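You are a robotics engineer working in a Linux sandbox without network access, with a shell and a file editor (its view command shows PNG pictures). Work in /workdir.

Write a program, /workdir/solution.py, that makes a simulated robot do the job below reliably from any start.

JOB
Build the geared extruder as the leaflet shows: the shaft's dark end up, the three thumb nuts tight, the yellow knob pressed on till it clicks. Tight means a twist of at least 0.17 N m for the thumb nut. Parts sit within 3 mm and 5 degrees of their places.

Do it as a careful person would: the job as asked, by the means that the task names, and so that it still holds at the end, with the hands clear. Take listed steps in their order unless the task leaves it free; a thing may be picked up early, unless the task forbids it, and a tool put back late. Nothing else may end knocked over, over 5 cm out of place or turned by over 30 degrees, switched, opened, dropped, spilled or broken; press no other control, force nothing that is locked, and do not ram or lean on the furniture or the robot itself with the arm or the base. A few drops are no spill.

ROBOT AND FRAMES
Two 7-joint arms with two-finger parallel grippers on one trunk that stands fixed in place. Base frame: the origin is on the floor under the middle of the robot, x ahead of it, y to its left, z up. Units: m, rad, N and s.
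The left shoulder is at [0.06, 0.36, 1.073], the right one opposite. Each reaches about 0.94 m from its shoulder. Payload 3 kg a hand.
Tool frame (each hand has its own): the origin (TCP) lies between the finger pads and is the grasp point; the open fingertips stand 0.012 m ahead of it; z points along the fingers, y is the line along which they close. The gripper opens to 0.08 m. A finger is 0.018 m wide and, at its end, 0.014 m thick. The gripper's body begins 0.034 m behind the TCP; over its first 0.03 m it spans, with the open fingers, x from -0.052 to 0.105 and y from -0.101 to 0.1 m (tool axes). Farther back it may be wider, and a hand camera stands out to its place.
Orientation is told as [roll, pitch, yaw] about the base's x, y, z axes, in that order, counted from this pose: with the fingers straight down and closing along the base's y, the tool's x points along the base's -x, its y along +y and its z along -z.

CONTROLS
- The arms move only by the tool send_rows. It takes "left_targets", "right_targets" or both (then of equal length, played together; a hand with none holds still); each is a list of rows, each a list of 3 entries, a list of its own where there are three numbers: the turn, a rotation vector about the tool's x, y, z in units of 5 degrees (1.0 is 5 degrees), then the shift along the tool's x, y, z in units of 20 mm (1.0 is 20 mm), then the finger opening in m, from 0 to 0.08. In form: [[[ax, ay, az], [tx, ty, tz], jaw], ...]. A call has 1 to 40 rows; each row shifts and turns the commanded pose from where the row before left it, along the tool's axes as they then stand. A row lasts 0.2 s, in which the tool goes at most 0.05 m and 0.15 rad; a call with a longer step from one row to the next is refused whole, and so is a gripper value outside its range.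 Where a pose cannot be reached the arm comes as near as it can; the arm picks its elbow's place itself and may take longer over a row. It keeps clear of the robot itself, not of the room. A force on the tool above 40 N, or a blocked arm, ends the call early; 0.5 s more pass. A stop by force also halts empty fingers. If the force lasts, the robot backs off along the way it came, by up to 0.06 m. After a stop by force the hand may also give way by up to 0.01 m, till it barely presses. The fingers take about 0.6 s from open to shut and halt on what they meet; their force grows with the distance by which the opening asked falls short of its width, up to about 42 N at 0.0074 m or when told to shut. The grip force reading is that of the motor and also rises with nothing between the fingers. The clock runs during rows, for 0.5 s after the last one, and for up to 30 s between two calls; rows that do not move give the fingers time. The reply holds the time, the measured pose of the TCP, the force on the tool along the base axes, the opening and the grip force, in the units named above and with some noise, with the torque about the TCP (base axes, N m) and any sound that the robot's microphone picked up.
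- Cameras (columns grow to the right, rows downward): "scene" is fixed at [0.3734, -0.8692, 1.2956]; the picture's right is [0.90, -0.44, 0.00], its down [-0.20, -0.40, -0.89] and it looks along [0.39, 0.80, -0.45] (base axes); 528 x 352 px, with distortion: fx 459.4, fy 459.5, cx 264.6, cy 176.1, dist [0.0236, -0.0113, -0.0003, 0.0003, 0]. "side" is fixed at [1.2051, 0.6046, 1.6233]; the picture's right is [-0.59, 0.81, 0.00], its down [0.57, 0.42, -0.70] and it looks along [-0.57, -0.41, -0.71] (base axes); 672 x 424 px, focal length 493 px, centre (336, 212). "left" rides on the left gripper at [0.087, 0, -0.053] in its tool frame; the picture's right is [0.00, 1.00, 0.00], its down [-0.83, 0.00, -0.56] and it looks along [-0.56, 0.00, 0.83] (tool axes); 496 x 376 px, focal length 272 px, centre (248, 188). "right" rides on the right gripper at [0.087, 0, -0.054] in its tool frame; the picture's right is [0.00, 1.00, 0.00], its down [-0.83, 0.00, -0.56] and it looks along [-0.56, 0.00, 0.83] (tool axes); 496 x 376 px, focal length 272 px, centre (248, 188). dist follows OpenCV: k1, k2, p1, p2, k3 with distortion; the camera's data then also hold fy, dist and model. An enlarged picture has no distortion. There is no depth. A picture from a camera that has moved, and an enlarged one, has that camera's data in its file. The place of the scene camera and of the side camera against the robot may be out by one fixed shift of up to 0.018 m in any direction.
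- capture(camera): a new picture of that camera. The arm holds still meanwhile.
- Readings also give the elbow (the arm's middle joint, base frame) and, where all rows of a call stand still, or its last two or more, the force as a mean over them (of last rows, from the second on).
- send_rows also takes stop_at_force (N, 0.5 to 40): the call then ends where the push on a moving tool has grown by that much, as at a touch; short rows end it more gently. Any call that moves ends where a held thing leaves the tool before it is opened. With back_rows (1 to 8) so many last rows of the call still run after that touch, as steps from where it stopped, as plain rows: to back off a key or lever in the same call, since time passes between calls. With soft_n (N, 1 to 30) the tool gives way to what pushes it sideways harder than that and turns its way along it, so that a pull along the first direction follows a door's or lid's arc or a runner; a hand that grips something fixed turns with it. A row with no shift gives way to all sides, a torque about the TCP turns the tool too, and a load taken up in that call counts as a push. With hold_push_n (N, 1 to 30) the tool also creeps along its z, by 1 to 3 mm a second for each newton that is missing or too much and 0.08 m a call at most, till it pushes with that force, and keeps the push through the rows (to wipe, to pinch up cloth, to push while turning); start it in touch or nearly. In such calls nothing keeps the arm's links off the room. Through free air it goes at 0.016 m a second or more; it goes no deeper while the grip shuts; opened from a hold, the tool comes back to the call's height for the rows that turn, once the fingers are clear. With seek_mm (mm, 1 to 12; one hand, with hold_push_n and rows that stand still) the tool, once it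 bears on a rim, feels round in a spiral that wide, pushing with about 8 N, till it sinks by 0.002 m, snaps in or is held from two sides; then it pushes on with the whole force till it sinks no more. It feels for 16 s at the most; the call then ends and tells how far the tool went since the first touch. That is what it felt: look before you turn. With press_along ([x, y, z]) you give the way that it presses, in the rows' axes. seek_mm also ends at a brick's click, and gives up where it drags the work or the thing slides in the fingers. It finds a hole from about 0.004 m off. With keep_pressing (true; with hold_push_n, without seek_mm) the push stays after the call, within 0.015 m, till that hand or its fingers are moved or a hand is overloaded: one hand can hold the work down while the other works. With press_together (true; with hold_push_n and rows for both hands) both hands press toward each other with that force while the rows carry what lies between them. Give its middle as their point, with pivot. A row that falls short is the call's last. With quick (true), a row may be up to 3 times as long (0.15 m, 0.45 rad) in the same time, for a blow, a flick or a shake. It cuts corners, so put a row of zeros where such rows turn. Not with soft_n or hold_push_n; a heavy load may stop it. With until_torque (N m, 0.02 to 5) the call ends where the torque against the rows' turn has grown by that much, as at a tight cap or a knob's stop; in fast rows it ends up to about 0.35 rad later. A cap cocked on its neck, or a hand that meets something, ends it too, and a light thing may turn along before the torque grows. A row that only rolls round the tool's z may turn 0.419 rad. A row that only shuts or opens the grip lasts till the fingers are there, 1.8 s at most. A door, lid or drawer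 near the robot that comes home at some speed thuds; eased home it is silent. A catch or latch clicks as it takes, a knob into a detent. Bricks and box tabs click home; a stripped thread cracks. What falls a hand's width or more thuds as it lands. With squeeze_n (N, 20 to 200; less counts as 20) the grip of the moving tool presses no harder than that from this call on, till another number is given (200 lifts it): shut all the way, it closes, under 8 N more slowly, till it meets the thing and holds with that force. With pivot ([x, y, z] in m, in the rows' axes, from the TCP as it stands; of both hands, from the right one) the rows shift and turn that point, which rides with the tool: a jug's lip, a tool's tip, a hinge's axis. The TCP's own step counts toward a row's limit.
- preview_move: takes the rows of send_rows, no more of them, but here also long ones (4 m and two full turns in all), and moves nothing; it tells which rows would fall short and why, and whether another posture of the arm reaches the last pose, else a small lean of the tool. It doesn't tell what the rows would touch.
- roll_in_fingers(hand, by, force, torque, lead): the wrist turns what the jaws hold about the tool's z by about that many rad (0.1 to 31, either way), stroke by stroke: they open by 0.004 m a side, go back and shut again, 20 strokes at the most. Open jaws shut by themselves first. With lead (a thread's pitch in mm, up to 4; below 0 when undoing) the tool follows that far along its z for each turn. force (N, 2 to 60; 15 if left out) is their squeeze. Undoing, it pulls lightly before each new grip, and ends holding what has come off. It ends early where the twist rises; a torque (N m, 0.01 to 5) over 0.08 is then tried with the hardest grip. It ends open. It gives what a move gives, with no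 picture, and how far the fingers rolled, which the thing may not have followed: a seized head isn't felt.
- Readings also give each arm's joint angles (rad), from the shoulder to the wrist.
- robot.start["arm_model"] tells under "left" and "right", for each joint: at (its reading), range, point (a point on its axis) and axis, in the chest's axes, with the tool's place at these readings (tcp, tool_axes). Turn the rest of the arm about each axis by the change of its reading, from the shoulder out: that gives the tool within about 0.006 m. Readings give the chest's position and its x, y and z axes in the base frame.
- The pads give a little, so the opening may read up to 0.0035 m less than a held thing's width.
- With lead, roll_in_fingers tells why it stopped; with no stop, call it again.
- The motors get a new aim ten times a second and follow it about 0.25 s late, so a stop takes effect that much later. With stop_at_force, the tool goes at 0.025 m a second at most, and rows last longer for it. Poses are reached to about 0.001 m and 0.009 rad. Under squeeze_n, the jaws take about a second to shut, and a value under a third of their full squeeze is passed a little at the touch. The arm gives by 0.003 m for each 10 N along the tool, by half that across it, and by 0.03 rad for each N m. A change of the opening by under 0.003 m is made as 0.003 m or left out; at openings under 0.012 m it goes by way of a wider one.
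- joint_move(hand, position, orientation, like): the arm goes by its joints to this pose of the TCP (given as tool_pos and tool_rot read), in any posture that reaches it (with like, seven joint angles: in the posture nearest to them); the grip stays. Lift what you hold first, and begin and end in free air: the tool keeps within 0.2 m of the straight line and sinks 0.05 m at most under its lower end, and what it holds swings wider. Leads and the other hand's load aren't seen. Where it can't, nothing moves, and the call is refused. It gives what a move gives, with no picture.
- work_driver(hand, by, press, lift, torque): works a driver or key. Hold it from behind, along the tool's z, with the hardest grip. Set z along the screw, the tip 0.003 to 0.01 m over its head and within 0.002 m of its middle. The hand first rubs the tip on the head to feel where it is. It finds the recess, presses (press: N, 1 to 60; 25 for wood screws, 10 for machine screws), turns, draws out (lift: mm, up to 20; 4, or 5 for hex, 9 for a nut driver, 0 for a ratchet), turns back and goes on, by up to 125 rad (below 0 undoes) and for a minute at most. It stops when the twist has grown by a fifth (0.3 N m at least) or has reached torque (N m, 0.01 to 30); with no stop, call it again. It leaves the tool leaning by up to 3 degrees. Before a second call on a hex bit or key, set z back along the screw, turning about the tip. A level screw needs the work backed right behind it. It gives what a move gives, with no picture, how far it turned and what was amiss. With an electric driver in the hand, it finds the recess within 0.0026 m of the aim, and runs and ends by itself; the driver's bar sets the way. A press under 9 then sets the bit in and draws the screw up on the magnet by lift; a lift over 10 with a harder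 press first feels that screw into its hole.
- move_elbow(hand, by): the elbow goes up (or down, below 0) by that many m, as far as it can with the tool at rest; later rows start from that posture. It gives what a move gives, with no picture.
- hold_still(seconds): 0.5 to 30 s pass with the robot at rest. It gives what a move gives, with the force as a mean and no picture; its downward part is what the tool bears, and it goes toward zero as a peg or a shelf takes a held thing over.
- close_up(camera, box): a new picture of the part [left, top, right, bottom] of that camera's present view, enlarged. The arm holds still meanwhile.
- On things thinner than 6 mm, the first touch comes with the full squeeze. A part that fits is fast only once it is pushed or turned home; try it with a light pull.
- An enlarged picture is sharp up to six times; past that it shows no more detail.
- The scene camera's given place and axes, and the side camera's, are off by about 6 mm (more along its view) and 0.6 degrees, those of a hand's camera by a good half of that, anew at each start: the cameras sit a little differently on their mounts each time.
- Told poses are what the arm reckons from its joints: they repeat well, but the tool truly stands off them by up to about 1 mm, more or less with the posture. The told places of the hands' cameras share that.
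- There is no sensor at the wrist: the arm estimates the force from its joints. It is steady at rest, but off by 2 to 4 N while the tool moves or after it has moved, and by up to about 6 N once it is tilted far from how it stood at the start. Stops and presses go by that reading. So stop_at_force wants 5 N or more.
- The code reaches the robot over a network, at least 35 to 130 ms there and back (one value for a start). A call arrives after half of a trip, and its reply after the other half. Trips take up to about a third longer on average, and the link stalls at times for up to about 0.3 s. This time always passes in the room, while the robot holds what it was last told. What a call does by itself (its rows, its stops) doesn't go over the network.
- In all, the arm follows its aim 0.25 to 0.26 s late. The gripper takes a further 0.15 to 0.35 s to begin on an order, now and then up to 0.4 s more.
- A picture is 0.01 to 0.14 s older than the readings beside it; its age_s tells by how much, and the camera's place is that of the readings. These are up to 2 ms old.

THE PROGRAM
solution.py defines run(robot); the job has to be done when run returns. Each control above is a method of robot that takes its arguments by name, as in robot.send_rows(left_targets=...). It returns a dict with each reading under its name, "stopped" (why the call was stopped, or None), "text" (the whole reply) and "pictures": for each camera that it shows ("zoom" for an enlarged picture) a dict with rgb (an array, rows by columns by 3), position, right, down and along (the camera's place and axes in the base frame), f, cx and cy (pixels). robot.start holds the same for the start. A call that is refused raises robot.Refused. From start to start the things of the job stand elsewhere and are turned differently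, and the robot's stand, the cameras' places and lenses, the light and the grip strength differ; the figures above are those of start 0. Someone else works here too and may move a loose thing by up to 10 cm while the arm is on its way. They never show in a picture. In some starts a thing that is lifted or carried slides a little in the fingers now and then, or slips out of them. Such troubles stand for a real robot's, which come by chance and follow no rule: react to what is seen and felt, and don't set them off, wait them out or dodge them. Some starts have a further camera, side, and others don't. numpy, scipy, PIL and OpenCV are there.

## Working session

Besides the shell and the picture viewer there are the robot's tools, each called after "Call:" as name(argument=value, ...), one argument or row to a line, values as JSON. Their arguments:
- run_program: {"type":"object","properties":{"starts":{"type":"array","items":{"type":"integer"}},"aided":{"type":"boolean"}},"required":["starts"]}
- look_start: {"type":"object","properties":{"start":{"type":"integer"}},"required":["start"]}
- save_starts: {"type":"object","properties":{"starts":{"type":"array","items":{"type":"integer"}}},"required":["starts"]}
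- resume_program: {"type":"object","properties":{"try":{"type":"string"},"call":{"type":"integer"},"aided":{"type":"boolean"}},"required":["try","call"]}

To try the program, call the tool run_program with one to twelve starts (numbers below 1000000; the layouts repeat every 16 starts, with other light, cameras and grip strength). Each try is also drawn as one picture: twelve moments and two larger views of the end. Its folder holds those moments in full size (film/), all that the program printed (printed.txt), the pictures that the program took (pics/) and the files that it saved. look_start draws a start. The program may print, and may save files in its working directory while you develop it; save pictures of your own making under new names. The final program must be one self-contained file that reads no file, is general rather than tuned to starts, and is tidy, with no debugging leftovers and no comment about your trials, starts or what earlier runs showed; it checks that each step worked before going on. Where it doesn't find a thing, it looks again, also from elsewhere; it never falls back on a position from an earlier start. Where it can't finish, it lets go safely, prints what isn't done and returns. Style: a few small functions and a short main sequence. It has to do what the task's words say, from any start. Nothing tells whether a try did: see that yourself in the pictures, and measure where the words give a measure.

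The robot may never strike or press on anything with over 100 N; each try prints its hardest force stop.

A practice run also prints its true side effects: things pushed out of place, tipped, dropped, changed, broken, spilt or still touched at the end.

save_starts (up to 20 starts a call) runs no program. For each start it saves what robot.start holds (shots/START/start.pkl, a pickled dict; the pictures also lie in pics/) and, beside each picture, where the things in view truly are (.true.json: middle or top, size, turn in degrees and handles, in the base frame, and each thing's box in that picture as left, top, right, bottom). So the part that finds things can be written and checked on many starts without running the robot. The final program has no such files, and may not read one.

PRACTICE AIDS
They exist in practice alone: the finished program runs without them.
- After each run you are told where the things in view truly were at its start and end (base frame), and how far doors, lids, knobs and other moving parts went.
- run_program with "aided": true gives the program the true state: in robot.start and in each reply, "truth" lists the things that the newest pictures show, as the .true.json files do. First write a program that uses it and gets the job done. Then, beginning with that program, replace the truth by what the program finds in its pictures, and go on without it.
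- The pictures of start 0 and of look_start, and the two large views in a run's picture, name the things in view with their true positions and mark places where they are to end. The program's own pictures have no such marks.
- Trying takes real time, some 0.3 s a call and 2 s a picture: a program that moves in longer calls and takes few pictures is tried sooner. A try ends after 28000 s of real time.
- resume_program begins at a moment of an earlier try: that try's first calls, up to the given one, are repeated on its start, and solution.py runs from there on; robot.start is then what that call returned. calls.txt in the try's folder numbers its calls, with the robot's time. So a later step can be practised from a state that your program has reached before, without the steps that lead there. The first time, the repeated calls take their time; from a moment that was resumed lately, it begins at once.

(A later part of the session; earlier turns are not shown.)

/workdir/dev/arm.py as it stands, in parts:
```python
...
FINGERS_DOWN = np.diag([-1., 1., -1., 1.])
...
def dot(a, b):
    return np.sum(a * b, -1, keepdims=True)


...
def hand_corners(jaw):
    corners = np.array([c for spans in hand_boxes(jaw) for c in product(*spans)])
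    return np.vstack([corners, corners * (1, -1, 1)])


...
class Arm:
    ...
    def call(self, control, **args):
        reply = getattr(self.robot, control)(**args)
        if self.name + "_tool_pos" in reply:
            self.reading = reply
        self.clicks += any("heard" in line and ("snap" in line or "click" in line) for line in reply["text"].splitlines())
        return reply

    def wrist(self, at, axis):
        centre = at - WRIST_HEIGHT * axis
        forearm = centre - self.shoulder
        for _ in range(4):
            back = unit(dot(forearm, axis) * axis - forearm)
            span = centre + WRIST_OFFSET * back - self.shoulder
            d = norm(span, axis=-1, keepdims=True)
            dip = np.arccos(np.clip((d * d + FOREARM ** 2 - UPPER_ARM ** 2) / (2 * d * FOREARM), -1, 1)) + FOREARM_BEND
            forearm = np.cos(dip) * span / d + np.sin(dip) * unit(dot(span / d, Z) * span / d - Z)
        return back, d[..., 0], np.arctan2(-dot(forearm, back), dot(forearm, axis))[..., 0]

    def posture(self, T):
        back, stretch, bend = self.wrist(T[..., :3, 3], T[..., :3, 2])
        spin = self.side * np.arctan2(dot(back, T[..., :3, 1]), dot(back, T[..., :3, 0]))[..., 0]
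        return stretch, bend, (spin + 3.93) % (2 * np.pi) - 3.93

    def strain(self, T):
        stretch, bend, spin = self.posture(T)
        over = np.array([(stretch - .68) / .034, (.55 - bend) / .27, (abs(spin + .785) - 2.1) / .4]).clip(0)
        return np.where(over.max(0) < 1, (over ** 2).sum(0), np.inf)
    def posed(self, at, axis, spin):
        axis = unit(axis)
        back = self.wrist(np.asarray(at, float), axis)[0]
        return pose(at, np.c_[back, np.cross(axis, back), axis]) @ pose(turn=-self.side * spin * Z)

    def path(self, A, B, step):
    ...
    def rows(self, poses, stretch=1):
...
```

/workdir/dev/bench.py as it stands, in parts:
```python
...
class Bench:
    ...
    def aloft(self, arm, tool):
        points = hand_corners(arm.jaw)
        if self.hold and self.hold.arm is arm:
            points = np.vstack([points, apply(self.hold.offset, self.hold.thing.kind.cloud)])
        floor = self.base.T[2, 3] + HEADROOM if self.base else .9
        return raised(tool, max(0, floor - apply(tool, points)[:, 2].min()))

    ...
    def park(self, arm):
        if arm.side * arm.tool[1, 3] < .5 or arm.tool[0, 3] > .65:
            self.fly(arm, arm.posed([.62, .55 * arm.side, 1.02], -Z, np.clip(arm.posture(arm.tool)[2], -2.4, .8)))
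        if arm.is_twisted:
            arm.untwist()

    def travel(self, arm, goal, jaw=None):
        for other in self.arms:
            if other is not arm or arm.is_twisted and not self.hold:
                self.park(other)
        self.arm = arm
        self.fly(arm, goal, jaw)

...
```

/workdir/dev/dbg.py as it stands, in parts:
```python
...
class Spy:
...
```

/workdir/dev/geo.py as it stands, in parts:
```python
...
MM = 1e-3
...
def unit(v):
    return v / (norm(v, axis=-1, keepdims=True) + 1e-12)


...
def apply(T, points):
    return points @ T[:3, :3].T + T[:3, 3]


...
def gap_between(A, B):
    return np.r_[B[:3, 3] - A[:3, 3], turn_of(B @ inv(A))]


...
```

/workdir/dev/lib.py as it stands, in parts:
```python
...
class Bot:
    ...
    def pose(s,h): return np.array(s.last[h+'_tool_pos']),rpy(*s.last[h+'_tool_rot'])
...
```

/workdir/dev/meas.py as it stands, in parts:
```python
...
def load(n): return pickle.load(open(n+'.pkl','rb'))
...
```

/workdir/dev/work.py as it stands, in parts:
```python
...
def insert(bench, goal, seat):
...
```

```bash
cd /workdir; cat dev/dbg.py dev/lg dev/t_plan.py dev/st.py dev/t_push.py dev/t_inh.py; nproc; free -g
```

```text
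import os
for k in ('OMP_NUM_THREADS','OPENBLAS_NUM_THREADS'): os.environ[k]='1'
import sys; sys.path.insert(0,'/workdir/dev')
import pickle, numpy as np, cv2
from PIL import Image
def load(n): return pickle.load(open(n+'.pkl','rb'))
def camT(c):
    from scipy.spatial.transform import Rotation
    T=np.eye(4); T[:3,:3]=Rotation.from_matrix(np.c_[c['right'],c['down'],c['along']]).as_matrix(); T[:3,3]=c['position']; return T
def overlay(view,items,s=2,gain=1.3,rot=True,text=None,others=()):
    im=cv2.resize(np.clip(view.rgb*float(gain),0,255).astype('u1'),None,fx=s,fy=s,interpolation=cv2.INTER_CUBIC)
    for j,(shape,T) in enumerate(items):
        k,uv,al,w=view.outline(shape,T,others)[:4]
        for p in uv: cv2.circle(im,tuple(np.round(((p+.5)*s-.5)*16).astype(int)),int(8*s**.7),[(255,0,255),(0,255,0),(0,128,255)][j%3],-1,cv2.LINE_AA,4)
    im=np.ascontiguousarray(im[::-1,::-1]) if rot else im
    if text: cv2.putText(im,text,(4,16),0,.55,(0,0,0),3); cv2.putText(im,text,(4,16),0,.55,(255,255,255),1)
    return im
def tile(ims,out='/workdir/pics/a.png',cols=3):
    w=max(i.shape[1] for i in ims); h=max(i.shape[0] for i in ims)
    W=np.zeros((h*((len(ims)+cols-1)//cols),w*cols,3),'u1')
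    for k,i in enumerate(ims): W[h*(k//cols):h*(k//cols)+i.shape[0],w*(k%cols):w*(k%cols)+i.shape[1]]=i
    Image.fromarray(W).save(out)
def tune(G,build,params,views,Ts,fixed=(),rounds=6,blurs=(.5,.5,.3,.3,.2,.2,.12,.12,.12,.12),pose_spread=(.004,.05)):
    """refine the dimensions of a parametric shape; every view has its own pose"""
    params=dict(params); free=[k for k in params if k not in fixed]
    for blur in blurs:
        S=build(**params); n=len(free); A=np.eye(n)/(1.)**2; b=np.zeros(n); D=[]
        from scipy.spatial import cKDTree
        for key in free:
            S2=build(**{**params,key:params[key]+.02})
            _,i=cKDTree(np.c_[S2.points,S2.tangents*1e-3,S2.n1*1e-3,S2.n2*1e-3]).query(np.c_[S.points,S.tangents*1e-3,S.n1*1e-3,S.n2*1e-3])
            d=S2.points[i]-S.points; d-=S.tangents*np.sum(d*S.tangents,1)[:,None]; d[np.linalg.norm(d,axis=1)>1e-4]=0
            D.append(d/.02)
        D=np.array(D); keep=[]; sc=[]
        for v,T in zip(views,Ts):
            k=v.outline(S,T)[0]; J,m,w,hit,tot=G.normal_terms(v,S,T,blur*1e-3)[:5]; sc.append(hit/tot)
            Jp=np.einsum('pnk,nk->np',D[:,k]@T[:3,:3].T,J[:,:3])
            H=J.T@(J*w[:,None])+np.diag(np.repeat(pose_spread,3)**-2.); B=J.T@(Jp*w[:,None]); g=J.T@(w*m); Hi=np.linalg.inv(H)
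            A+=Jp.T@(Jp*w[:,None])-B.T@Hi@B; b+=Jp.T@(w*m)-B.T@Hi@g; keep.append((Hi,B,g))
        x=np.linalg.solve(A,b)
        for j,key in enumerate(free): params[key]+=x[j]
        Ts=[G.nudged(T,Hi@(g-B@x)) for T,(Hi,B,g) in zip(Ts,keep)]
    sd=np.sqrt(np.diag(np.linalg.inv(A)))
    print({k:'%.2f(%.2f)'%(params[k],s) for k,s in zip(free,sd)},np.round(sc,2))
    return params,Ts
def keep(arm,name,*a):
    c=dict(arm.picture(*a)); c['hand']=arm.name; c['tool']=arm.tool; c['width']=arm.width; c['mount']=arm.mount
    pickle.dump(c,open(name+'.pkl','wb')); Image.fromarray(c['rgb']).save(name+'.png'); return c
def show(arm,tag=''):
    r=arm.reading; h=arm.name
    print(tag,'t%.0f'%r['time_s'],np.round(np.array(r[h+'_tool_pos'])*1e3,1),r[h+'_tool_rot'],'F',r[h+'_force'],'T',r[h+'_wrist_torque'],'w',r[h+'_width'],r[h+'_grasp_force'],r['stopped'] or '')
COUNT=[0]
def trace(thing,views,T,score,others=(),shape=None):
    import geo as G
    COUNT[0]+=1
    name='f%03d_%s'%(COUNT[0],thing.kind.name.split()[-1])
    print('    %s score %.2f moved %s turned %s at %s tilt %.1f'%(name,score,np.round((T-thing.T)[:3,3]*1e3,2),np.round(np.degrees(G.turn_of(T@np.linalg.inv(thing.T))),1),np.round(T[:3,3]*1e3,1),np.degrees(np.arccos(min(1,T[2,2])))))
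    Image.fromarray(np.hstack([overlay(v,[(shape or thing.kind.shape,T)],s=1,text=name+' %.2f'%score,others=others) for v in views])).save(name+'.jpg',quality=90)
    if score<.6 or thing.kind.name!='base': pickle.dump(dict(views=[pack(v) for v in views],T0=thing.T,T=T,kind=thing.kind.name,score=score),open(name+'.pkl','wb'))
class Spy:
    def __init__(s,robot,verbose=True): s.robot=robot; s.start=robot.start; s.Refused=robot.Refused; s.n=0; s.last=robot.start; s.verbose=verbose
    def __getattr__(s,name):
        def f(**kw):
            r=getattr(s.robot,name)(**kw); s.n+=1
            if 'time_s' in r: s.last=r
            if 'time_s' in r:
                ex=[l for l in r['text'].splitlines() if not l.startswith(('time_s','left_','right_','chest','stopped','left j','right j','stops so far')) and name!='close_up']
                if ex: print('    [call %d says: %s]'%(s.n,' | '.join(ex)[:300]))
            if r.get('stopped'): print('    [call %d stopped: %s]'%(s.n,r['stopped'].replace('the force on the tool changed by as much as was asked','force').split('; the commanded')[0]))
            return r
        return f
def checkpoint(b,robot,name):
    pickle.dump(dict(call=robot.n,trims=[a.trim for a in b.arms],mounts=[a.mount for a in b.arms],lens=[a.lens for a in b.arms],jaws=[a.jaw for a in b.arms],base=b.base.T,heading=b.heading,things=[(t.kind.name,t.T,t.seat and [s is t.seat for s in __import__("work").STEPS].index(True)+1) for t in b.things],last=robot.last),open('ck_%s.pkl'%name,'wb'))
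    print('== checkpoint',name,'call',robot.n,'t %.0f'%robot.last['time_s'])

cv2.setNumThreads(1)
def restore(robot,path):
    import work as W
    c=pickle.load(open(path,'rb')); robot=Spy(robot); robot.n=c['call']
    st=dict(c['last']); st.update({k:v for k,v in robot.start.items() if k!='pictures'}); s0=pickle.load(open('/workdir/shots/0/start.pkl','rb'))
    st['arm_model']=s0['arm_model']; st['pictures']=dict(zip(('left','right'),c['lens'])); robot.start=robot.last=st
    b=W.Bench(robot); K={k.name:k for k in W.KINDS}
    for a,t,m,j in zip(b.arms,c['trims'],c['mounts'],c['jaws']): a.trim,a.mount,a.jaw=t,m,j
    b.base=W.Thing(W.BASE,c['base']); b.heading=c.get('heading')
    for n,T,s in c['things']:
        t=W.Thing(K[n],T); b.things.append(t)
        if s: t.seat=min((x for x in W.STEPS if x.kind is t.kind),key=lambda x:np.linalg.norm((np.linalg.inv(b.base.T)@T)[:3,3]*1e3-x.at))
    b.arm=min(b.arms,key=lambda a:abs(a.tool[1,3]))
    return robot,b

def note(arm,tag,ref):
    import geo as G
    r=arm.reading; h=arm.name; t=r.get('text',''); t=t[:t.index('time_s')].strip() if 'time_s' in t else ''
    print('   %-8s'%tag,np.round((arm.tool-ref)[:3,3]*1e3,1),np.round(np.degrees(G.turn_of(arm.tool@np.linalg.inv(ref))),1),'F',r[h+'_force'],'w',r[h+'_width'],'g%.0f'%r[h+'_grasp_force'],'c%d t%.0f'%(arm.robot.n,r['time_s']),{k:v for k,v in r.items() if 'sound' in k} or '')
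def pack(v): return dict(rgb=v.rgb,T=v.T,f=v.f,cx=v.centre[0]+.5,cy=v.centre[1]+.5,tool=v.tool)
def unpack(c):
    import bench as B
    v=B.View(c,c['T'].copy()); v.tool=c['tool']; v.blockers=[(B.fingers(.08),v.tool)]; return v

def crop(v,shape,T,text,others=(),size=200):
    im=overlay(v,[(shape,T)],s=1,others=others); h,w=im.shape[:2]; im=cv2.resize(im[:,(w-h)//2:(w+h)//2],(size,size),interpolation=cv2.INTER_AREA); cv2.putText(im,text,(2,12),0,.4,(255,255,255),1); return im
def keep_views(thing,views,found=None,likeness=0,others=()):
    import geo as G
    COUNT[0]+=1; name='v%03d_%s'%(COUNT[0],thing.kind.name.split()[-1] if found else 'scan')
    pickle.dump(dict(views=[pack(v) for v in views],T=thing.T,base=thing.T,kind=thing.kind.name,found=found and tuple(found)),open(name+'.pkl','wb'))
    if found:
        T=found.T; print('    %s score %.2f like %.2f weight %.0f at %s tilt %.1f low %.1f'%(name,found.score,likeness,found.weight,np.round(G.apply(T,thing.kind.shape.middle)*1e3,1),np.degrees(np.arccos(min(1,T[2,2]))),G.apply(T,thing.kind.cloud)[:,2].min()*1e3-740))
        Image.fromarray(np.hstack([crop(v,thing.kind.shape,T,name+' %.2f'%found.score,others) for v in views])).save(name+'.jpg',quality=90)
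def tell(what,*a):
    import geo as G
    if what=='plan':
        plan,direct,bench,thing=a; T=plan.grasp.tool; tl=np.linalg.inv(bench.base.T)@plan.goal@T; deg=lambda M:np.degrees(np.arccos(np.clip(M[2,2],-1,1)))
        print(thing.kind.name,'direct' if direct else 'staging',plan.arm.name,'cost %.1f g %.1f'%(plan.cost,plan.grasp.cost),'tilt %.0f>%.0f'%(deg(plan.start),deg(plan.goal)),'lean %.0f>%.0f'%(180-deg(plan.start@T),180-deg(plan.goal@T)),'w%.0f tcp'%(plan.grasp.width*1e3),np.round(T[:3,3]*1e3,1),'z %.1f'%((np.linalg.inv(bench.base.T)@plan.goal)[2,3]*1e3),'closing %.0f'%np.degrees(np.arctan2(tl[1,1],tl[0,1])),'call',getattr(plan.arm.robot,'n',0),'cpu %.0f'%__import__('time').process_time())
    else: print('   nut left %.2f phase %.1f score %.2f'%a[:3],np.round(a[3],1),'c%d t%.0f'%(a[4].robot.n,a[4].reading['time_s']),__import__('time').strftime('%X'))
def drive(robot,resume=None,last=99,tries=3,minutes=70):
    import work as W,time,traceback
    np.set_printoptions(precision=2,suppress=True,linewidth=190)
    sys.stdout=open('log.txt','w',buffering=1); print(time.strftime('%X')); t0=time.time()
    try:
        if resume: robot,b=restore(robot,resume)
        else:
            robot=Spy(robot); b=W.Bench(robot); W.get_ready(b); print('missing',[k.name for k in W.KINDS if b.missing(k)]); checkpoint(b,robot,0)
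        for k in range(sum(bool(t.seat) for t in b.things),min(last,len(W.STEPS))):
            if time.time()-t0>minutes*60: print('OUT OF TIME'); break
            W.mount(b,W.STEPS[k],tries); checkpoint(b,robot,k+1); print('wall',time.strftime('%X'))
        else: print('ALL DONE')
    except Exception: print('FAILED',traceback.format_exc()[-900:])
    try:
        W.let_go(b)
        for a in b.arms: b.park(a)
    except Exception: print('LETGO',traceback.format_exc()[-500:])
    print(time.strftime('%X'),time.process_time())
#!/bin/bash
# compact log view: lg RUN [from-pattern]
sed -n "/${2:-checkpoint 0 }/,\$p" /workdir/runs/$1/log.txt | grep -v "_base score 0.[6-9]\|^wall\|at grasp\|stopped: stopped in row.*: force\]\|stops so far\|lifted\|costs\|lean \[0. 0. 0.\]" | sed 's/ turned \[[^]]*\] at \[[^]]*\]//; s/  */ /g; s/\[ /[/g; s/ cpu [0-9]*//; s/ t[0-9]* *$//; s/hand out of reach, approached as far as the arm can: row [0-9]* //; s/ (1 is at the shoulder)//; s/ like 0.00//; s/ (the readings are from after the stop)//' | cut -c1-150
import sys,time
from dbg import *
from work import *
from truthy import *
np.set_printoptions(precision=1,suppress=True,linewidth=170)
REST={NUT:90,PINION:106,KNOB:57,SPACER:90}
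def world(s):
    b=Bench(Robot(s)); K={k.name:k for k in KINDS}; L=layout(s)
    cover=[t for t in L if t['name']=='bearing cover'][0]; b.base=Thing(BASE,pose([.795,cover['centre'][1]+.209,.798],-np.pi/2*Z))
    for n,T,_,_ in pickle.load(open('/tmp/ref%d.pkl'%s,'rb')):
        k=K[n]; t=min((t for t in L if NAMES[t['name']] is k),key=lambda t:norm(t['centre']-T[:3,3])); tilt=t['tilt']
        if tilt==0 or (tilt==180 and k.reversible): T=pose(turn=heading_of(T)*Z)
        elif len(k.spins)>1:
            h=np.arctan2(T[1,2],T[0,2]); T=pose(turn=h*Z)@pose(turn=np.radians(tilt)*Y)@pose(turn=-np.radians(k.grips[0].heading)*Z)
        T=k.resting(T); T=pose(np.array(t['centre'])*(1,1,0)+max(.74,t['centre'][2]-apply(T,k.shape.middle)[2])*Z)@T; b.things.append(Thing(k,T))
    return b
if __name__=='__main__':
  only=sys.argv[1].split(',')
  for s in map(int,sys.argv[2:]):
    b=world(s); print('layout',s,b.base.T[:3,3]*1e3)
    for seat in STEPS:
        thing=min((t for t in b.things if t.kind is seat.kind and not t.seat), key=lambda t: norm(t.middle - b.base.middle))
        for _ in range(4 if 'all' in only or thing.kind.name.split()[-1] in only or ('odd' in only and tilt_of(thing.T)>.05) else 0):
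            try: plan,direct=choose_plan(b,thing,seat)
            except Trouble as e: print(thing.kind.name,'NO PLAN',np.degrees(tilt_of(thing.T))); break
            tell('plan',plan,direct,b,thing); thing.T=plan.goal
            if direct: break
            k=thing.kind; h=np.arctan2(thing.T[1,2],thing.T[0,2]); spot=np.r_[thing.middle[:2],.74]
            if tilt_of(thing.T)>.9 and k in REST: thing.T=pose(spot,h*Z)@k.resting(pose(turn=np.radians(REST[k])*Y)@pose(turn=-np.radians(k.grips[0].heading)*Z))
            elif tilt_of(thing.T)<.7: thing.T=pose(spot)@k.resting(pose(turn=heading_of(thing.T)*Z))
        thing.T=seat_pose(b,seat); thing.seat=seat
        if 'all' in only or 'push' in only:
            if seat.straddle is not None:
                try: plan_push(b,thing,seat)
                except Trouble as e: print(e)
            if seat.kind is NUT: arm,g,st,sp=widest_stroke(b,thing,seat); print('   strokes',arm.name,'span %.0f'%np.degrees(sp),'pitch %.0f'%np.degrees(np.pi-tilt_of(g.tool)),g.tool[:3,3]/MM,'g %.1f'%g.cost)
import sys,re,glob,collections,numpy as np
run=sys.argv[1]; what=sys.argv[2:]
def vec(s): return [np.array(x.split(),float) for x in re.findall(r'\[([-0-9. e]+)\]',s)]
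H=collections.defaultdict(list); S=collections.defaultdict(list); P=collections.defaultdict(list)
for f in sorted(glob.glob('/workdir/runs/%s_*/log.txt'%run)):
    st=f.split('start')[-1].split('/')[0]; step=1; L=open(f).read().splitlines()
    for i,l in enumerate(L):
        if l.startswith('== checkpoint'): step=int(l.split()[2])+1
        if l.startswith('   in hand'):
            m=[re.search(r'f\d+_(\w+) score ([\d.]+)',x) for x in L[i-2:i]]; m=[x for x in m if x][-1]; d,r=vec(l)[:2]
            H[m[1]].append((st,float(m[2]),np.linalg.norm(d),np.linalg.norm(r[:2])))
        if l.startswith('   slid'):
            n=0
            while i+1+n<len(L) and L[i+1+n].startswith('   feel'): n+=1
            S[step].append('%s:%.1f%s'%(st,vec(l)[0][2],'f%d'%n if n else ''))
        if l.startswith('   seated at') and step in (1,9,11,15):
            if not P[step] or P[step][-1][0]!=st: P[step].append([st])
            P[step][-1].append('%.1f'%vec(l)[0][2])
if 'hand' in what:
    for k,v in H.items(): print(k,'n',len(v),'score min %.2f med %.2f'%(min(x[1] for x in v),np.median([x[1] for x in v])),'|',' '.join('%s:%.2f/%.1fmm/%.0fd'%x for x in v if x[2]>1.2 or x[3]>2.2))
if 'slid' in what:
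    for k,v in sorted(S.items()): print(k,' '.join(v))
if 'push' in what:
    for k,v in sorted(P.items()): print(k,' | '.join(x[0]+': '+' '.join(x[1:]) for x in v))
import sys,re,glob,numpy as np
np.set_printoptions(precision=1,suppress=True,linewidth=200)
def vec(s): return [np.array(x.replace(',',' ').split(),float) for x in re.findall(r'\[([-0-9., e]+)\]',s)]
R=[]
for f in sorted(glob.glob('/workdir/runs/%s_*/log.txt'%sys.argv[1])):
    st=f.split('start')[-1].split('/')[0]; step=1
    for l in open(f):
        if l.startswith('== checkpoint'): step=int(l.split()[2])+1
        if '_base score' in l and 'moved' in l: B=vec(l)[2]
        if l.startswith('   push '):
            side=1 if 'left' in l else -1; o=np.array([B[0]-60,B[1]-360*side,0]); o/=np.linalg.norm(o); t=np.cross([0,0,1],o); M=np.array([o,t,[0,0,1]]); d=' '.join(l.split()[5::2]); lim=''
        if 'passed its limit' in l: lim=re.search(r'at (\d+) N',l)[1]
        if l.startswith('   landed'): a=vec(l)
        if l.startswith('   rubbed'): b=vec(l)
        if l.startswith('   pushed'):
            c=vec(l); R.append(np.r_[M@(b[0]-a[0]),M@(b[1]-a[1]),M@(c[0]-b[0]),M@(c[1]-b[1])])
            if len(sys.argv)>2: print(st,step,d,lim,'rub',M@b[0],(M@b[1])[:2],'push',M@c[0],(M@c[1])[:2])
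print(np.mean(R,0).reshape(4,3),np.std(R,0).reshape(4,3))
from dbg import *
import bench as B_
B_.trace=lambda *a:None
from work import *
from inh import cases
np.set_printoptions(precision=1,suppress=True,linewidth=190)
K={k.name:k for k in KINDS}; W={'bearing':20.5,'shaft':6.3,'large gear':18,'pinion':12.4,'brass roller':12.3,'nylon sleeve':12.3,'long spacer':12.5,'thumb nut':22.8,'knob':24.5,'cover':16.8,'idler bridge':12.5}
n=0
for p,s,d,r in cases(sys.argv[1]):
    if not os.path.exists(p+'.pkl'): continue
    n+=1
    c=load(p); kind=K[c['kind']]
    if kind in (BEARING,SHAFT,COVER,KNOB,IDLER): continue
    v=unpack(c['views'][0]); v.blockers=[(fingers(W[kind.name]*MM),v.tool)]
    T0=c['T0']; out=[]
    for guesses,reach in (([T0],.0007),([raised(T0,h*MM) for h in (-7,-4,-1)],.0015)):
        st=[T for _,T in ranked([v],kind.shape,[T@ph for T in guesses for ph in kind.phases],(reach,)*3,.6*MM)[:3]]
        T,sc=max((fit([v],kind.shape,T,(.0004,.0004,.0004,.003,.003,.1),FINE,(),T0[:3,3]) for T in st),key=lambda f:f[1])
        out.append('%.2f %s %.1fd'%(sc,(T-T0)[:3,3]/MM,np.degrees(norm(turn_of(T@inv(T0))[:2]))))
    if norm(d)>1.2 or norm(r[:2])>2.2 or norm((T-T0)[:3,3])>1.2*MM: print(p.split('start')[1],s,(c['T']-T0)[:3,3]/MM,d,'|',' | '.join(out))
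print(n)
2
               total        used        free      shared  buff/cache   available
Mem:               3           0           3           0           0           3
Swap:              0           0           0
```

```bash
cd /workdir; grep -n "^The \|FAILED\|ALL DONE\|heard: .*thud" runs/037*/log.txt | cut -c1-170 | awk -F: '{c[$1]++; if (c[$1]<9) print}'; ls runs/037_start85 | head -20; ls /tmp/ref*.pkl | wc -l
```

```text
runs/037_start80/log.txt:168:The idler bridge: it is not in the fingers.
runs/037_start80/log.txt:334:The thumb nut: the arm does not get there.
runs/037_start80/log.txt:453:The thumb nut: the arm does not get there.
runs/037_start80/log.txt:513:ALL DONE
runs/037_start81/log.txt:281:The thumb nut: the arm does not get there.
runs/037_start81/log.txt:397:The thumb nut: it does not slide on.
runs/037_start81/log.txt:429:The thumb nut: the arm does not get there.
runs/037_start81/log.txt:448:The thumb nut: the arm does not get there.
runs/037_start81/log.txt:490:ALL DONE
runs/037_start82/log.txt:36:The bearing: it is not in the fingers.
runs/037_start82/log.txt:42:The bearing: it is not in the fingers.
runs/037_start82/log.txt:48:The bearing: it is not in the fingers.
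runs/037_start82/log.txt:54:The bearing: it is not in the fingers.
runs/037_start82/log.txt:60:The bearing: it is not in the fingers.
runs/037_start82/log.txt:66:The bearing: it is not in the fingers.
runs/037_start82/log.txt:67:FAILED Traceback (most recent call last):
runs/037_start83/log.txt:307:The thumb nut: the arm does not get there.
runs/037_start83/log.txt:347:The thumb nut: it does not come to stand upright.
runs/037_start83/log.txt:353:The thumb nut: it is not in the fingers.
runs/037_start83/log.txt:467:ALL DONE
runs/037_start84/log.txt:62:    [call 199 says: heard: thud]
runs/037_start84/log.txt:64:The shaft: stopped in row 16 (left hand): the held thing left the tool; the commanded pose is now the measured one.
runs/037_start84/log.txt:366:The thumb nut: the arm does not get there.
runs/037_start84/log.txt:464:ALL DONE
runs/037_start85/log.txt:106:The pinion: it is not where it was.
runs/037_start85/log.txt:115:The pinion: it is not where it was.
runs/037_start85/log.txt:136:The pinion: it is not where it was.
runs/037_start85/log.txt:176:The pinion: it is not where it was.
runs/037_start85/log.txt:185:The pinion: it is not where it was.
runs/037_start85/log.txt:206:The pinion: it is not where it was.
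runs/037_start85/log.txt:207:FAILED Traceback (most recent call last):
runs/037_start86/log.txt:179:The long spacer: the arm does not get there.
runs/037_start86/log.txt:261:The long spacer: it does not slide on.
runs/037_start86/log.txt:265:The long spacer: the arm does not get there.
runs/037_start86/log.txt:269:The long spacer: the arm does not get there.
runs/037_start86/log.txt:273:The long spacer: the arm does not get there.
runs/037_start86/log.txt:277:The long spacer: the arm does not get there.
runs/037_start86/log.txt:278:FAILED Traceback (most recent call last):
runs/037_start90/log.txt:234:    [call 473 says: heard: thud]
runs/037_start90/log.txt:236:The bearing: stopped in row 16 (left hand): the held thing left the tool; the commanded pose is now the measured one.
runs/037_start90/log.txt:410:The thumb nut: it sits badly in the fingers.
runs/037_start90/log.txt:420:The thumb nut: it sits badly in the fingers.
runs/037_start90/log.txt:430:The thumb nut: it sits badly in the fingers.
runs/037_start90/log.txt:477:The thumb nut: the arm does not get there.
runs/037_start90/log.txt:493:The thumb nut: the fingers missed the nut.
runs/037_start90/log.txt:502:The thumb nut: the base is not where it was.
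runs/037_start91/log.txt:39:The bearing: it has turned in the fingers.
runs/037_start91/log.txt:151:The brass roller: the arm does not get there.
runs/037_start91/log.txt:174:The brass roller: the arm does not get there.
runs/037_start91/log.txt:192:The brass roller: no way to take it.
runs/037_start91/log.txt:215:The brass roller: the arm does not get there.
runs/037_start91/log.txt:227:The brass roller: the arm does not get there.
runs/037_start91/log.txt:245:The brass roller: no way to take it.
runs/037_start91/log.txt:246:FAILED Traceback (most recent call last):
runs/037_start93/log.txt:95:    [call 248 says: heard: thud]
runs/037_start93/log.txt:97:The pinion: stopped in row 21 (right hand): the held thing left the tool; the commanded pose is now the measured one.
runs/037_start93/log.txt:172:The long spacer: the base is not where it was.
runs/037_start93/log.txt:179:    [call 416 says: heard: thud]
runs/037_start93/log.txt:181:The long spacer: stopped in row 8 (left hand): the held thing left the tool; the commanded pose is now the measured one.
runs/037_start93/log.txt:182:    [call 417 says: heard: thud, thud, thud, thud]
runs/037_start93/log.txt:186:The long spacer: no way to take it.
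runs/037_start93/log.txt:191:The long spacer: no way to take it.
runs/037_start94/log.txt:160:The idler bridge: it is not in the fingers.
runs/037_start94/log.txt:292:The thumb nut: the arm does not get there.
runs/037_start94/log.txt:353:The thumb nut: it is not where it was.
runs/037_start94/log.txt:436:The thumb nut: the fingers missed the nut.
runs/037_start94/log.txt:480:ALL DONE
runs/037_start95/log.txt:265:The bearing: it is not in the fingers.
runs/037_start95/log.txt:330:The bearing: it stands 3 mm proud.
runs/037_start95/log.txt:524:The thumb nut: the arm does not get there.
runs/037_start95/log.txt:578:ALL DONE
calls.txt
f001_base.jpg
f002_base.jpg
f003_base.jpg
f004_base.jpg
f005_base.jpg
f006_base.jpg
f007_base.jpg
f008_base.jpg
f009_base.jpg
f010_base.jpg
f011_base.jpg
f028_bearing.jpg
f028_bearing.pkl
f029_base.jpg
f030_bearing.jpg
f030_bearing.pkl
f031_base.jpg
f032_bearing.jpg
f032_bearing.pkl
16
```

```bash
cd /workdir; dev/lg 037_start85 "checkpoint 3 " | head -50; python3 - <<'E'
import pickle
s=pickle.load(open('/workdir/shots/0/start.pkl','rb'))
print(s['arm_model'])
E
```

```text
== checkpoint 3 call 240 t 467
pinion staging left cost 15.9 g 2.5 tilt 107>34 lean 12>61 w14 tcp [9.9 0. 18.9] z -52.8 closing -15 call 240
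 f048_pinion score 0.60 moved [0.87 0.12 -0.25] tilt 105.0
 set down [0.3 0. -0.1] [0.3 -0.1 0.2] F [0.9, -1.1, 0.2] w 0.0126 g40 c250
 [call 253 says: left (row 17: joint 5, 6 at its end; short by 0.023 m and 0.105 rad)]
 [call 256 says: left (row 2: joint 5, 6 at its end; short by 0.046 m and 0.087 rad)]
 [call 259 says: left (row 2: joint 5, 6 at its end; short by 0.045 m and 0.087 rad)]
 v049_pinion score 0.84 weight 67 at [640.1 -93.3 748.6] tilt 0.0 low -0.4
pinion direct left cost 2.2 g 1.4 tilt 0>0 lean 8>8 w14 tcp [-1.7 0. 24.5] z 1.0 closing 125 call 261
 [call 263 says: left (row 2: joint 5, 6, 7 at its end; short by 0.016 m and 0.192 rad)]
 [call 265 says: left (row 2: joint 5, 6, 7 at its end; short by 0.025 m and 0.227 rad)]
 f050_pinion score 0.00 moved [0. 0. 0.] tilt 0.0
The pinion: it is not where it was.
 [call 267 says: left (row 2: joint 5, 6, 7 at its end; short by 0.046 m and 0.07 rad)]
 [call 270 says: left (row 2: joint 5, 6, 7 at its end; short by 0.047 m and 0.087 rad)]
 [call 273 says: left (row 2: joint 5, 6, 7 at its end; short by 0.045 m and 0.07 rad)]
 v051_pinion score 0.90 weight 77 at [639.6 -93.4 749.5] tilt 0.0 low 0.5
pinion direct left cost 2.2 g 1.4 tilt 0>0 lean 8>8 w14 tcp [-1.7 0. 24.5] z 1.0 closing 125 call 275
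 [call 277 says: left (row 2: joint 5, 6, 7 at its end; short by 0.022 m and 0.262 rad)]
 [call 279 says: left (row 2: joint 5, 6, 7 at its end; short by 0.025 m and 0.227 rad)]
 f052_pinion score 0.00 moved [0. 0. 0.] tilt 0.0
The pinion: it is not where it was.
 [call 281 says: left (row 2: joint 5, 6, 7 at its end; short by 0.045 m and 0.07 rad)]
 [call 284 says: left (row 2: joint 5, 6, 7 at its end; short by 0.045 m and 0.07 rad)]
 [call 287 says: left (row 2: joint 5, 6, 7 at its end; short by 0.056 m and 0.105 rad)]
 v053_pinion score 0.55 weight 4 at [640.2 -93.3 749.4] tilt 7.8 low -0.5
 [call 291 says: left (row 2: joint 5, 6, 7 at its end; short by 0.053 m and 0.122 rad)]
 [call 294 says: left (row 2: joint 5, 6, 7 at its end; short by 0.052 m and 0.175 rad)]
 [call 297 says: left (row 2: joint 5, 6, 7 at its end; short by 0.046 m and 0.157 rad)]
 [call 300 says: left (row 2: joint 5, 6, 7 at its end; short by 0.054 m and 0.157 rad)]
 [call 303 says: left (row 2: joint 5, 6, 7 at its end; short by 0.055 m and 0.105 rad)]
 [call 307 says: left (row 2: joint 5, 6, 7 at its end; short by 0.054 m and 0.105 rad)]
 [call 311 says: left (row 2: joint 5, 6, 7 at its end; short by 0.054 m and 0.105 rad)]
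 [call 315 says: left (row 2: joint 5, 6, 7 at its end; short by 0.054 m and 0.105 rad)]
 [call 319 says: left (row 2: joint 5, 6, 7 at its end; short by 0.053 m and 0.105 rad)]
 [call 322 says: left (row 2: joint 5, 6, 7 at its end; short by 0.052 m and 0.105 rad)]
 [call 325 says: left (row 2: joint 5, 6, 7 at its end; short by 0.052 m and 0.105 rad)]
 v055_pinion score 0.87 weight 135 at [639.7 -93.3 749.5] tilt 0.0 low 0.5
pinion direct left cost 2.2 g 1.4 tilt 0>0 lean 8>8 w14 tcp [-1.7 0. 24.5] z 1.0 closing 125 call 327
 [call 329 says: left (row 2: joint 5, 6, 7 at its end; short by 0.024 m and 0.262 rad)]
 [call 331 says: left (row 2: joint 5, 6, 7 at its end; short by 0.027 m and 0.244 rad)]
 f056_pinion score 0.00 moved [0. 0. 0.] tilt 0.0
The pinion: it is not where it was.
 [call 333 says: left (row 2: joint 5, 6, 7 at its end; short by 0.052 m and 0.105 rad)]
 [call 336 says: left (row 2: joint 5, 6, 7 at its end; short by 0.051 m and 0.105 rad)]
 [call 339 says: left (row 2: joint 5, 6, 7 at its end; short by 0.05 m and 0.105 rad)]
 v057_pinion score 0.56 weight 6 at [639.2 -93.5 748.7] tilt 2.0 low -0.5
 [call 343 says: left (row 2: joint 5, 6, 7 at its end; short by 0.04 m and 0.175 rad)]
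 [call 346 says: left (row 2: joint 5, 6, 7 at its end; short by 0.047 m and 0.175 rad)]
 [call 349 says: left (row 2: joint 5, 6, 7 at its end; short by 0.047 m and 0.157 rad)]
{'left': {'at': [-0.80617, -0.72815, 0.00122, 2.86042, -0.00105, 1.00897, -0.8039], 'range': [[-2.86234, 2.86234], [-1.72788, 1.72788], [-2.86234, 2.86234], [0.10472, 3.03687], [-2.86234, 2.86234], [-0.57596, 3.12414], [-3.64774, 2.07694]], 'point': [[0.06, 0.36, 0.0], [0.06, 0.36, 0.0], [-0.0856, 0.2082, 0.2359], [-0.0429, 0.2526, 0.2908], [0.2127, 0.5187, 0.1561], [0.2127, 0.5187, 0.1561], [0.2736, 0.5823, 0.0492]], 'axis': [[0.0, 0.0, -1.0], [-0.7217, 0.6922, 0.0], [0.4607, 0.4803, -0.7464], [-0.721, 0.6929, 0.0008], [-0.5862, -0.6106, 0.5324], [-0.7207, 0.6933, 0.0017], [0.0009, -0.0014, 1.0]], 'slides': [False, False, False, False, False, False, False], 'tcp': [0.2735, 0.5824, -0.0508], 'tool_axes': [[-1.0, -0.0008, 0.0009], [-0.0008, 1.0, 0.0014], [-0.0009, 0.0014, -1.0]]}, 'right': {'at': [0.23335, -0.11537, 0.09844, 2.18027, 0.01326, 1.07582, 0.3255], 'range': [[-2.86234, 2.86234], [-1.72788, 1.72788], [-2.86234, 2.86234], [0.10472, 3.03687], [-2.86234, 2.86234], [-0.57596, 3.12414], [-3.64774, 2.07694]], 'point': [[0.06, -0.36, 0.0], [0.06, -0.36, 0.0], [0.0246, -0.3684, 0.3139], [0.1021, -0.3417, 0.3234], [0.4591, -0.2202, 0.2137], [0.4591, -0.2202, 0.2137], [0.5425, -0.1921, 0.1067]], 'axis': [[0.0, 0.0, 1.0], [-0.2313, 0.9729, 0.0], [-0.112, -0.0266, 0.9934], [-0.3252, 0.9456, -0.0113], [0.834, 0.2811, -0.4747], [-0.3192, 0.9477, 0.0004], [0.0002, 0.0005, -1.0]], 'slides': [False, False, False, False, False, False, False], 'tcp': [0.5426, -0.192, 0.0067], 'tool_axes': [[-1.0, 0.0005, -0.0002], [0.0005, 1.0, 0.0005], [0.0002, 0.0005, -1.0]]}}
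```

```bash
cd /workdir; cp -r dev dev_bak_037; python3 - <<'E'
import re
p='/workdir/dev/arm.py'; s=open(p).read()
s=s.replace('''        return back, d[..., 0], np.arctan2(-dot(forearm, back), dot(forearm, axis))[..., 0]

    def posture(self, T):
        back, stretch, bend = self.wrist(T[..., :3, 3], T[..., :3, 2])
        spin = self.side * np.arctan2(dot(back, T[..., :3, 1]), dot(back, T[..., :3, 0]))[..., 0]
        return stretch, bend, (spin + 3.93) % (2 * np.pi) - 3.93

    def strain(self, T):
        stretch, bend, spin = self.posture(T)
''','''        roll = np.arccos(dot(np.cross(axis, back), unit(np.cross(Z, forearm))))
        return back, d[..., 0], np.arctan2(-dot(forearm, back), dot(forearm, axis))[..., 0], roll[..., 0]

    def posture(self, T):
        back, stretch, bend, roll = self.wrist(T[..., :3, 3], T[..., :3, 2])
        spin = self.side * np.arctan2(dot(back, T[..., :3, 1]), dot(back, T[..., :3, 0]))[..., 0]
        return stretch, bend, (spin + 3.93) % (2 * np.pi) - 3.93, roll

    def strain(self, T):
        stretch, bend, spin, roll = self.posture(T)
''')
open(p,'w').write(s)
E
cat > dev/x_lean.py <<'E'
from dbg import *
from work import *
def go(robot):
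    np.set_printoptions(precision=2,suppress=True,linewidth=190)
    sys.stdout=open('log.txt','w',buffering=1)
    robot=Spy(robot); b=Bench(robot); rng=np.random.default_rng(int(abs(robot.start['right_tool_pos'][0])*1e4))
    for a in b.arms: b.park(a)
    out=[]
    for arm in b.arms:
        n=0
        while n<22:
            at=np.array([rng.uniform(.62,.8),rng.uniform(-.15,.35)*arm.side,.9]); lean=rng.uniform(.4,1.1)*rng.choice((1,-1)); h=rng.uniform(0,6.28)
            T=b.aloft(arm,pose(at,h*Z)@pose(turn=lean*Y)@FINGERS_DOWN)
            if not arm.strain(T)<np.inf or apply(T,hand_corners(.08))[:,0].max()>.93: continue
            n+=1
            home=arm.posed([.7,at[1]+rng.uniform(-.1,.1),.95],-Z,rng.uniform(-2.8,1.2))
            b.travel(arm,home)
            if n<4:
                aim=arm.aim; rows=arm.rows(arm.path(aim,T,.06),3); arm.aim=aim
                r=robot.preview_move(**{arm.name+'_targets':rows}); print({k:v for k,v in r.items() if k!='pictures'})
            b.travel(arm,T); q=np.array(arm.reading[arm.name+'_joint angles']); m=np.array(arm.posture(T)); e=gap_between(T,arm.tool)
            b.travel(arm,home); q2=np.array(arm.reading[arm.name+'_joint angles']); e2=gap_between(home,arm.tool)
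            print(arm.name,'lean %.0f'%np.degrees(lean),'model',m,'real',q[2:],'err %.1f'%(norm(e[:3])/MM),'back',q2[2:],'err %.1f'%(norm(e2[:3])/MM))
            out.append((arm.name,T,m,q,e,q2,e2))
            if abs(q2[2])>1.2 or abs(q2[4])>1.5 or q2[5]<0 or norm(e2[:3])>.004:
                try:
                    P=arm.posed([.62,.45*arm.side,1.05],-Z,-.8)
                    arm.call('joint_move',hand=arm.name,position=P[:3,3].tolist(),orientation=Rotation.from_matrix((P@FINGERS_DOWN)[:3,:3]).as_euler('xyz').tolist(),like=[0,.3,0,1.9,0,1,-.8]); arm.aim=arm.tool
                    print('   recovered',np.array(arm.reading[arm.name+'_joint angles']),gap_between(P,arm.tool))
                except robot.Refused as x: print('   refused',x)
        b.park(arm)
    aim=arm.aim; rows=arm.rows([pose((.5,0,0))@aim],3)
    r=robot.preview_move(**{arm.name+'_targets':rows}); print({k:v for k,v in r.items() if k!='pictures'})
    pickle.dump(out,open('lean.pkl','wb'))
E
cp solution.py dev/stub.py; cat > solution.py <<'E'
import sys; sys.path.insert(0,'/workdir/dev')
from x_lean import go
def run(robot):
    go(robot)
E
```

```text
(no output)
```

Call:
run_program(
  starts=[0,1],
)

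```text
start 0: the program ran to its end; ended at 373 s after 146 calls; force stops 0; side effects: none; picture: runs/038_start0/film.png
truly, at the start (base frame, m): sealed bearing middle [0.745, 0.125, 0.758], turned -90.0 degrees; sealed bearing middle [0.745, 0.185, 0.758], turned -90.0 degrees; sealed bearing middle [0.745, 0.245, 0.758], turned -90.0 degrees; drive shaft middle [0.745, 0.305, 0.78], turned -90.0 degrees; large gear middle [0.815, 0.242, 0.76], turned -76.0 degrees; pinion middle [0.707, 0.194, 0.758], turned 47.0 degrees; brass drive roller middle [0.804, 0.343, 0.754], turned 28.0 degrees; nylon sleeve middle [0.855, 0.295, 0.759], turned -90.0 degrees; idler bridge middle [0.811, 0.099, 0.767], turned 77.0 degrees; long spacer middle [0.728, -0.172, 0.767], turned -161.0 degrees; bearing cover middle [0.835, -0.224, 0.763], turned -90.0 degrees; thumb nut middle [0.679, -0.359, 0.747], turned -39.0 degrees; thumb nut middle [0.815, -0.346, 0.756], turned 158.0 degrees; thumb nut middle [0.934, -0.41, 0.747], turned -14.0 degrees; feed knob middle [0.681, -0.118, 0.751], turned 52.0 degrees; extruder base middle [0.795, 0.004, 0.8], turned -90.0 degrees
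truly, at the end (base frame, m): sealed bearing middle [0.745, 0.125, 0.758], turned -90.0 degrees; sealed bearing middle [0.745, 0.185, 0.758], turned -90.0 degrees; sealed bearing middle [0.745, 0.245, 0.758], turned -90.0 degrees; drive shaft middle [0.745, 0.305, 0.78], turned -90.0 degrees; large gear middle [0.815, 0.242, 0.76], turned -76.0 degrees; pinion middle [0.707, 0.194, 0.758], turned 47.0 degrees; brass drive roller middle [0.804, 0.343, 0.754], turned 28.0 degrees; nylon sleeve middle [0.855, 0.295, 0.759], turned -90.0 degrees; idler bridge middle [0.811, 0.099, 0.767], turned 77.0 degrees; long spacer middle [0.728, -0.172, 0.767], turned -161.0 degrees; bearing cover middle [0.835, -0.224, 0.763], turned -90.0 degrees; thumb nut middle [0.679, -0.359, 0.747], turned -39.0 degrees; thumb nut middle [0.815, -0.346, 0.756], turned 158.0 degrees; thumb nut middle [0.934, -0.41, 0.747], turned -14.0 degrees; feed knob middle [0.681, -0.118, 0.751], turned 52.0 degrees

start 1: the program ran to its end; ended at 367 s after 144 calls; force stops 0; side effects: none; picture: runs/038_start1/film.png
truly, at the start (base frame, m): sealed bearing middle [0.745, 0.025, 0.758], turned -90.0 degrees; sealed bearing middle [0.745, 0.085, 0.758], turned -90.0 degrees; sealed bearing middle [0.745, 0.145, 0.758], turned -90.0 degrees; drive shaft middle [0.745, 0.205, 0.78], turned -90.0 degrees; large gear middle [0.845, 0.13, 0.76], turned -141.0 degrees; pinion middle [0.715, -0.016, 0.758], turned -158.0 degrees; brass drive roller middle [0.658, 0.186, 0.746], turned 81.0 degrees; nylon sleeve middle [0.855, 0.195, 0.759], turned -90.0 degrees; idler bridge middle [0.668, -0.242, 0.752], turned 0.0 degrees; long spacer middle [0.704, -0.071, 0.767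], turned 148.0 degrees; bearing cover middle [0.835, -0.324, 0.763], turned -90.0 degrees; thumb nut middle [0.747, -0.5, 0.747], turned -145.0 degrees; thumb nut middle [0.918, -0.392, 0.756], turned -128.0 degrees; thumb nut middle [0.656, -0.392, 0.747], turned -95.0 degrees; feed knob middle [0.693, -0.142, 0.757], turned -79.0 degrees
truly, at the end (base frame, m): sealed bearing middle [0.745, 0.025, 0.758], turned -90.0 degrees; sealed bearing middle [0.745, 0.085, 0.758], turned -90.0 degrees; sealed bearing middle [0.745, 0.145, 0.758], turned -90.0 degrees; drive shaft middle [0.745, 0.205, 0.78], turned -90.0 degrees; large gear middle [0.845, 0.13, 0.76], turned -141.0 degrees; pinion middle [0.715, -0.016, 0.758], turned -158.0 degrees; brass drive roller middle [0.658, 0.186, 0.746], turned 81.0 degrees; nylon sleeve middle [0.855, 0.195, 0.759], turned -90.0 degrees; idler bridge middle [0.668, -0.242, 0.752], turned 0.0 degrees; long spacer middle [0.704, -0.071, 0.767], turned 148.0 degrees; bearing cover middle [0.835, -0.324, 0.763], turned -90.0 degrees; thumb nut middle [0.747, -0.5, 0.747], turned -145.0 degrees; thumb nut middle [0.918, -0.392, 0.756], turned -128.0 degrees; thumb nut middle [0.656, -0.392, 0.747], turned -95.0 degrees; feed knob middle [0.693, -0.142, 0.757], turned -79.0 degrees
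```

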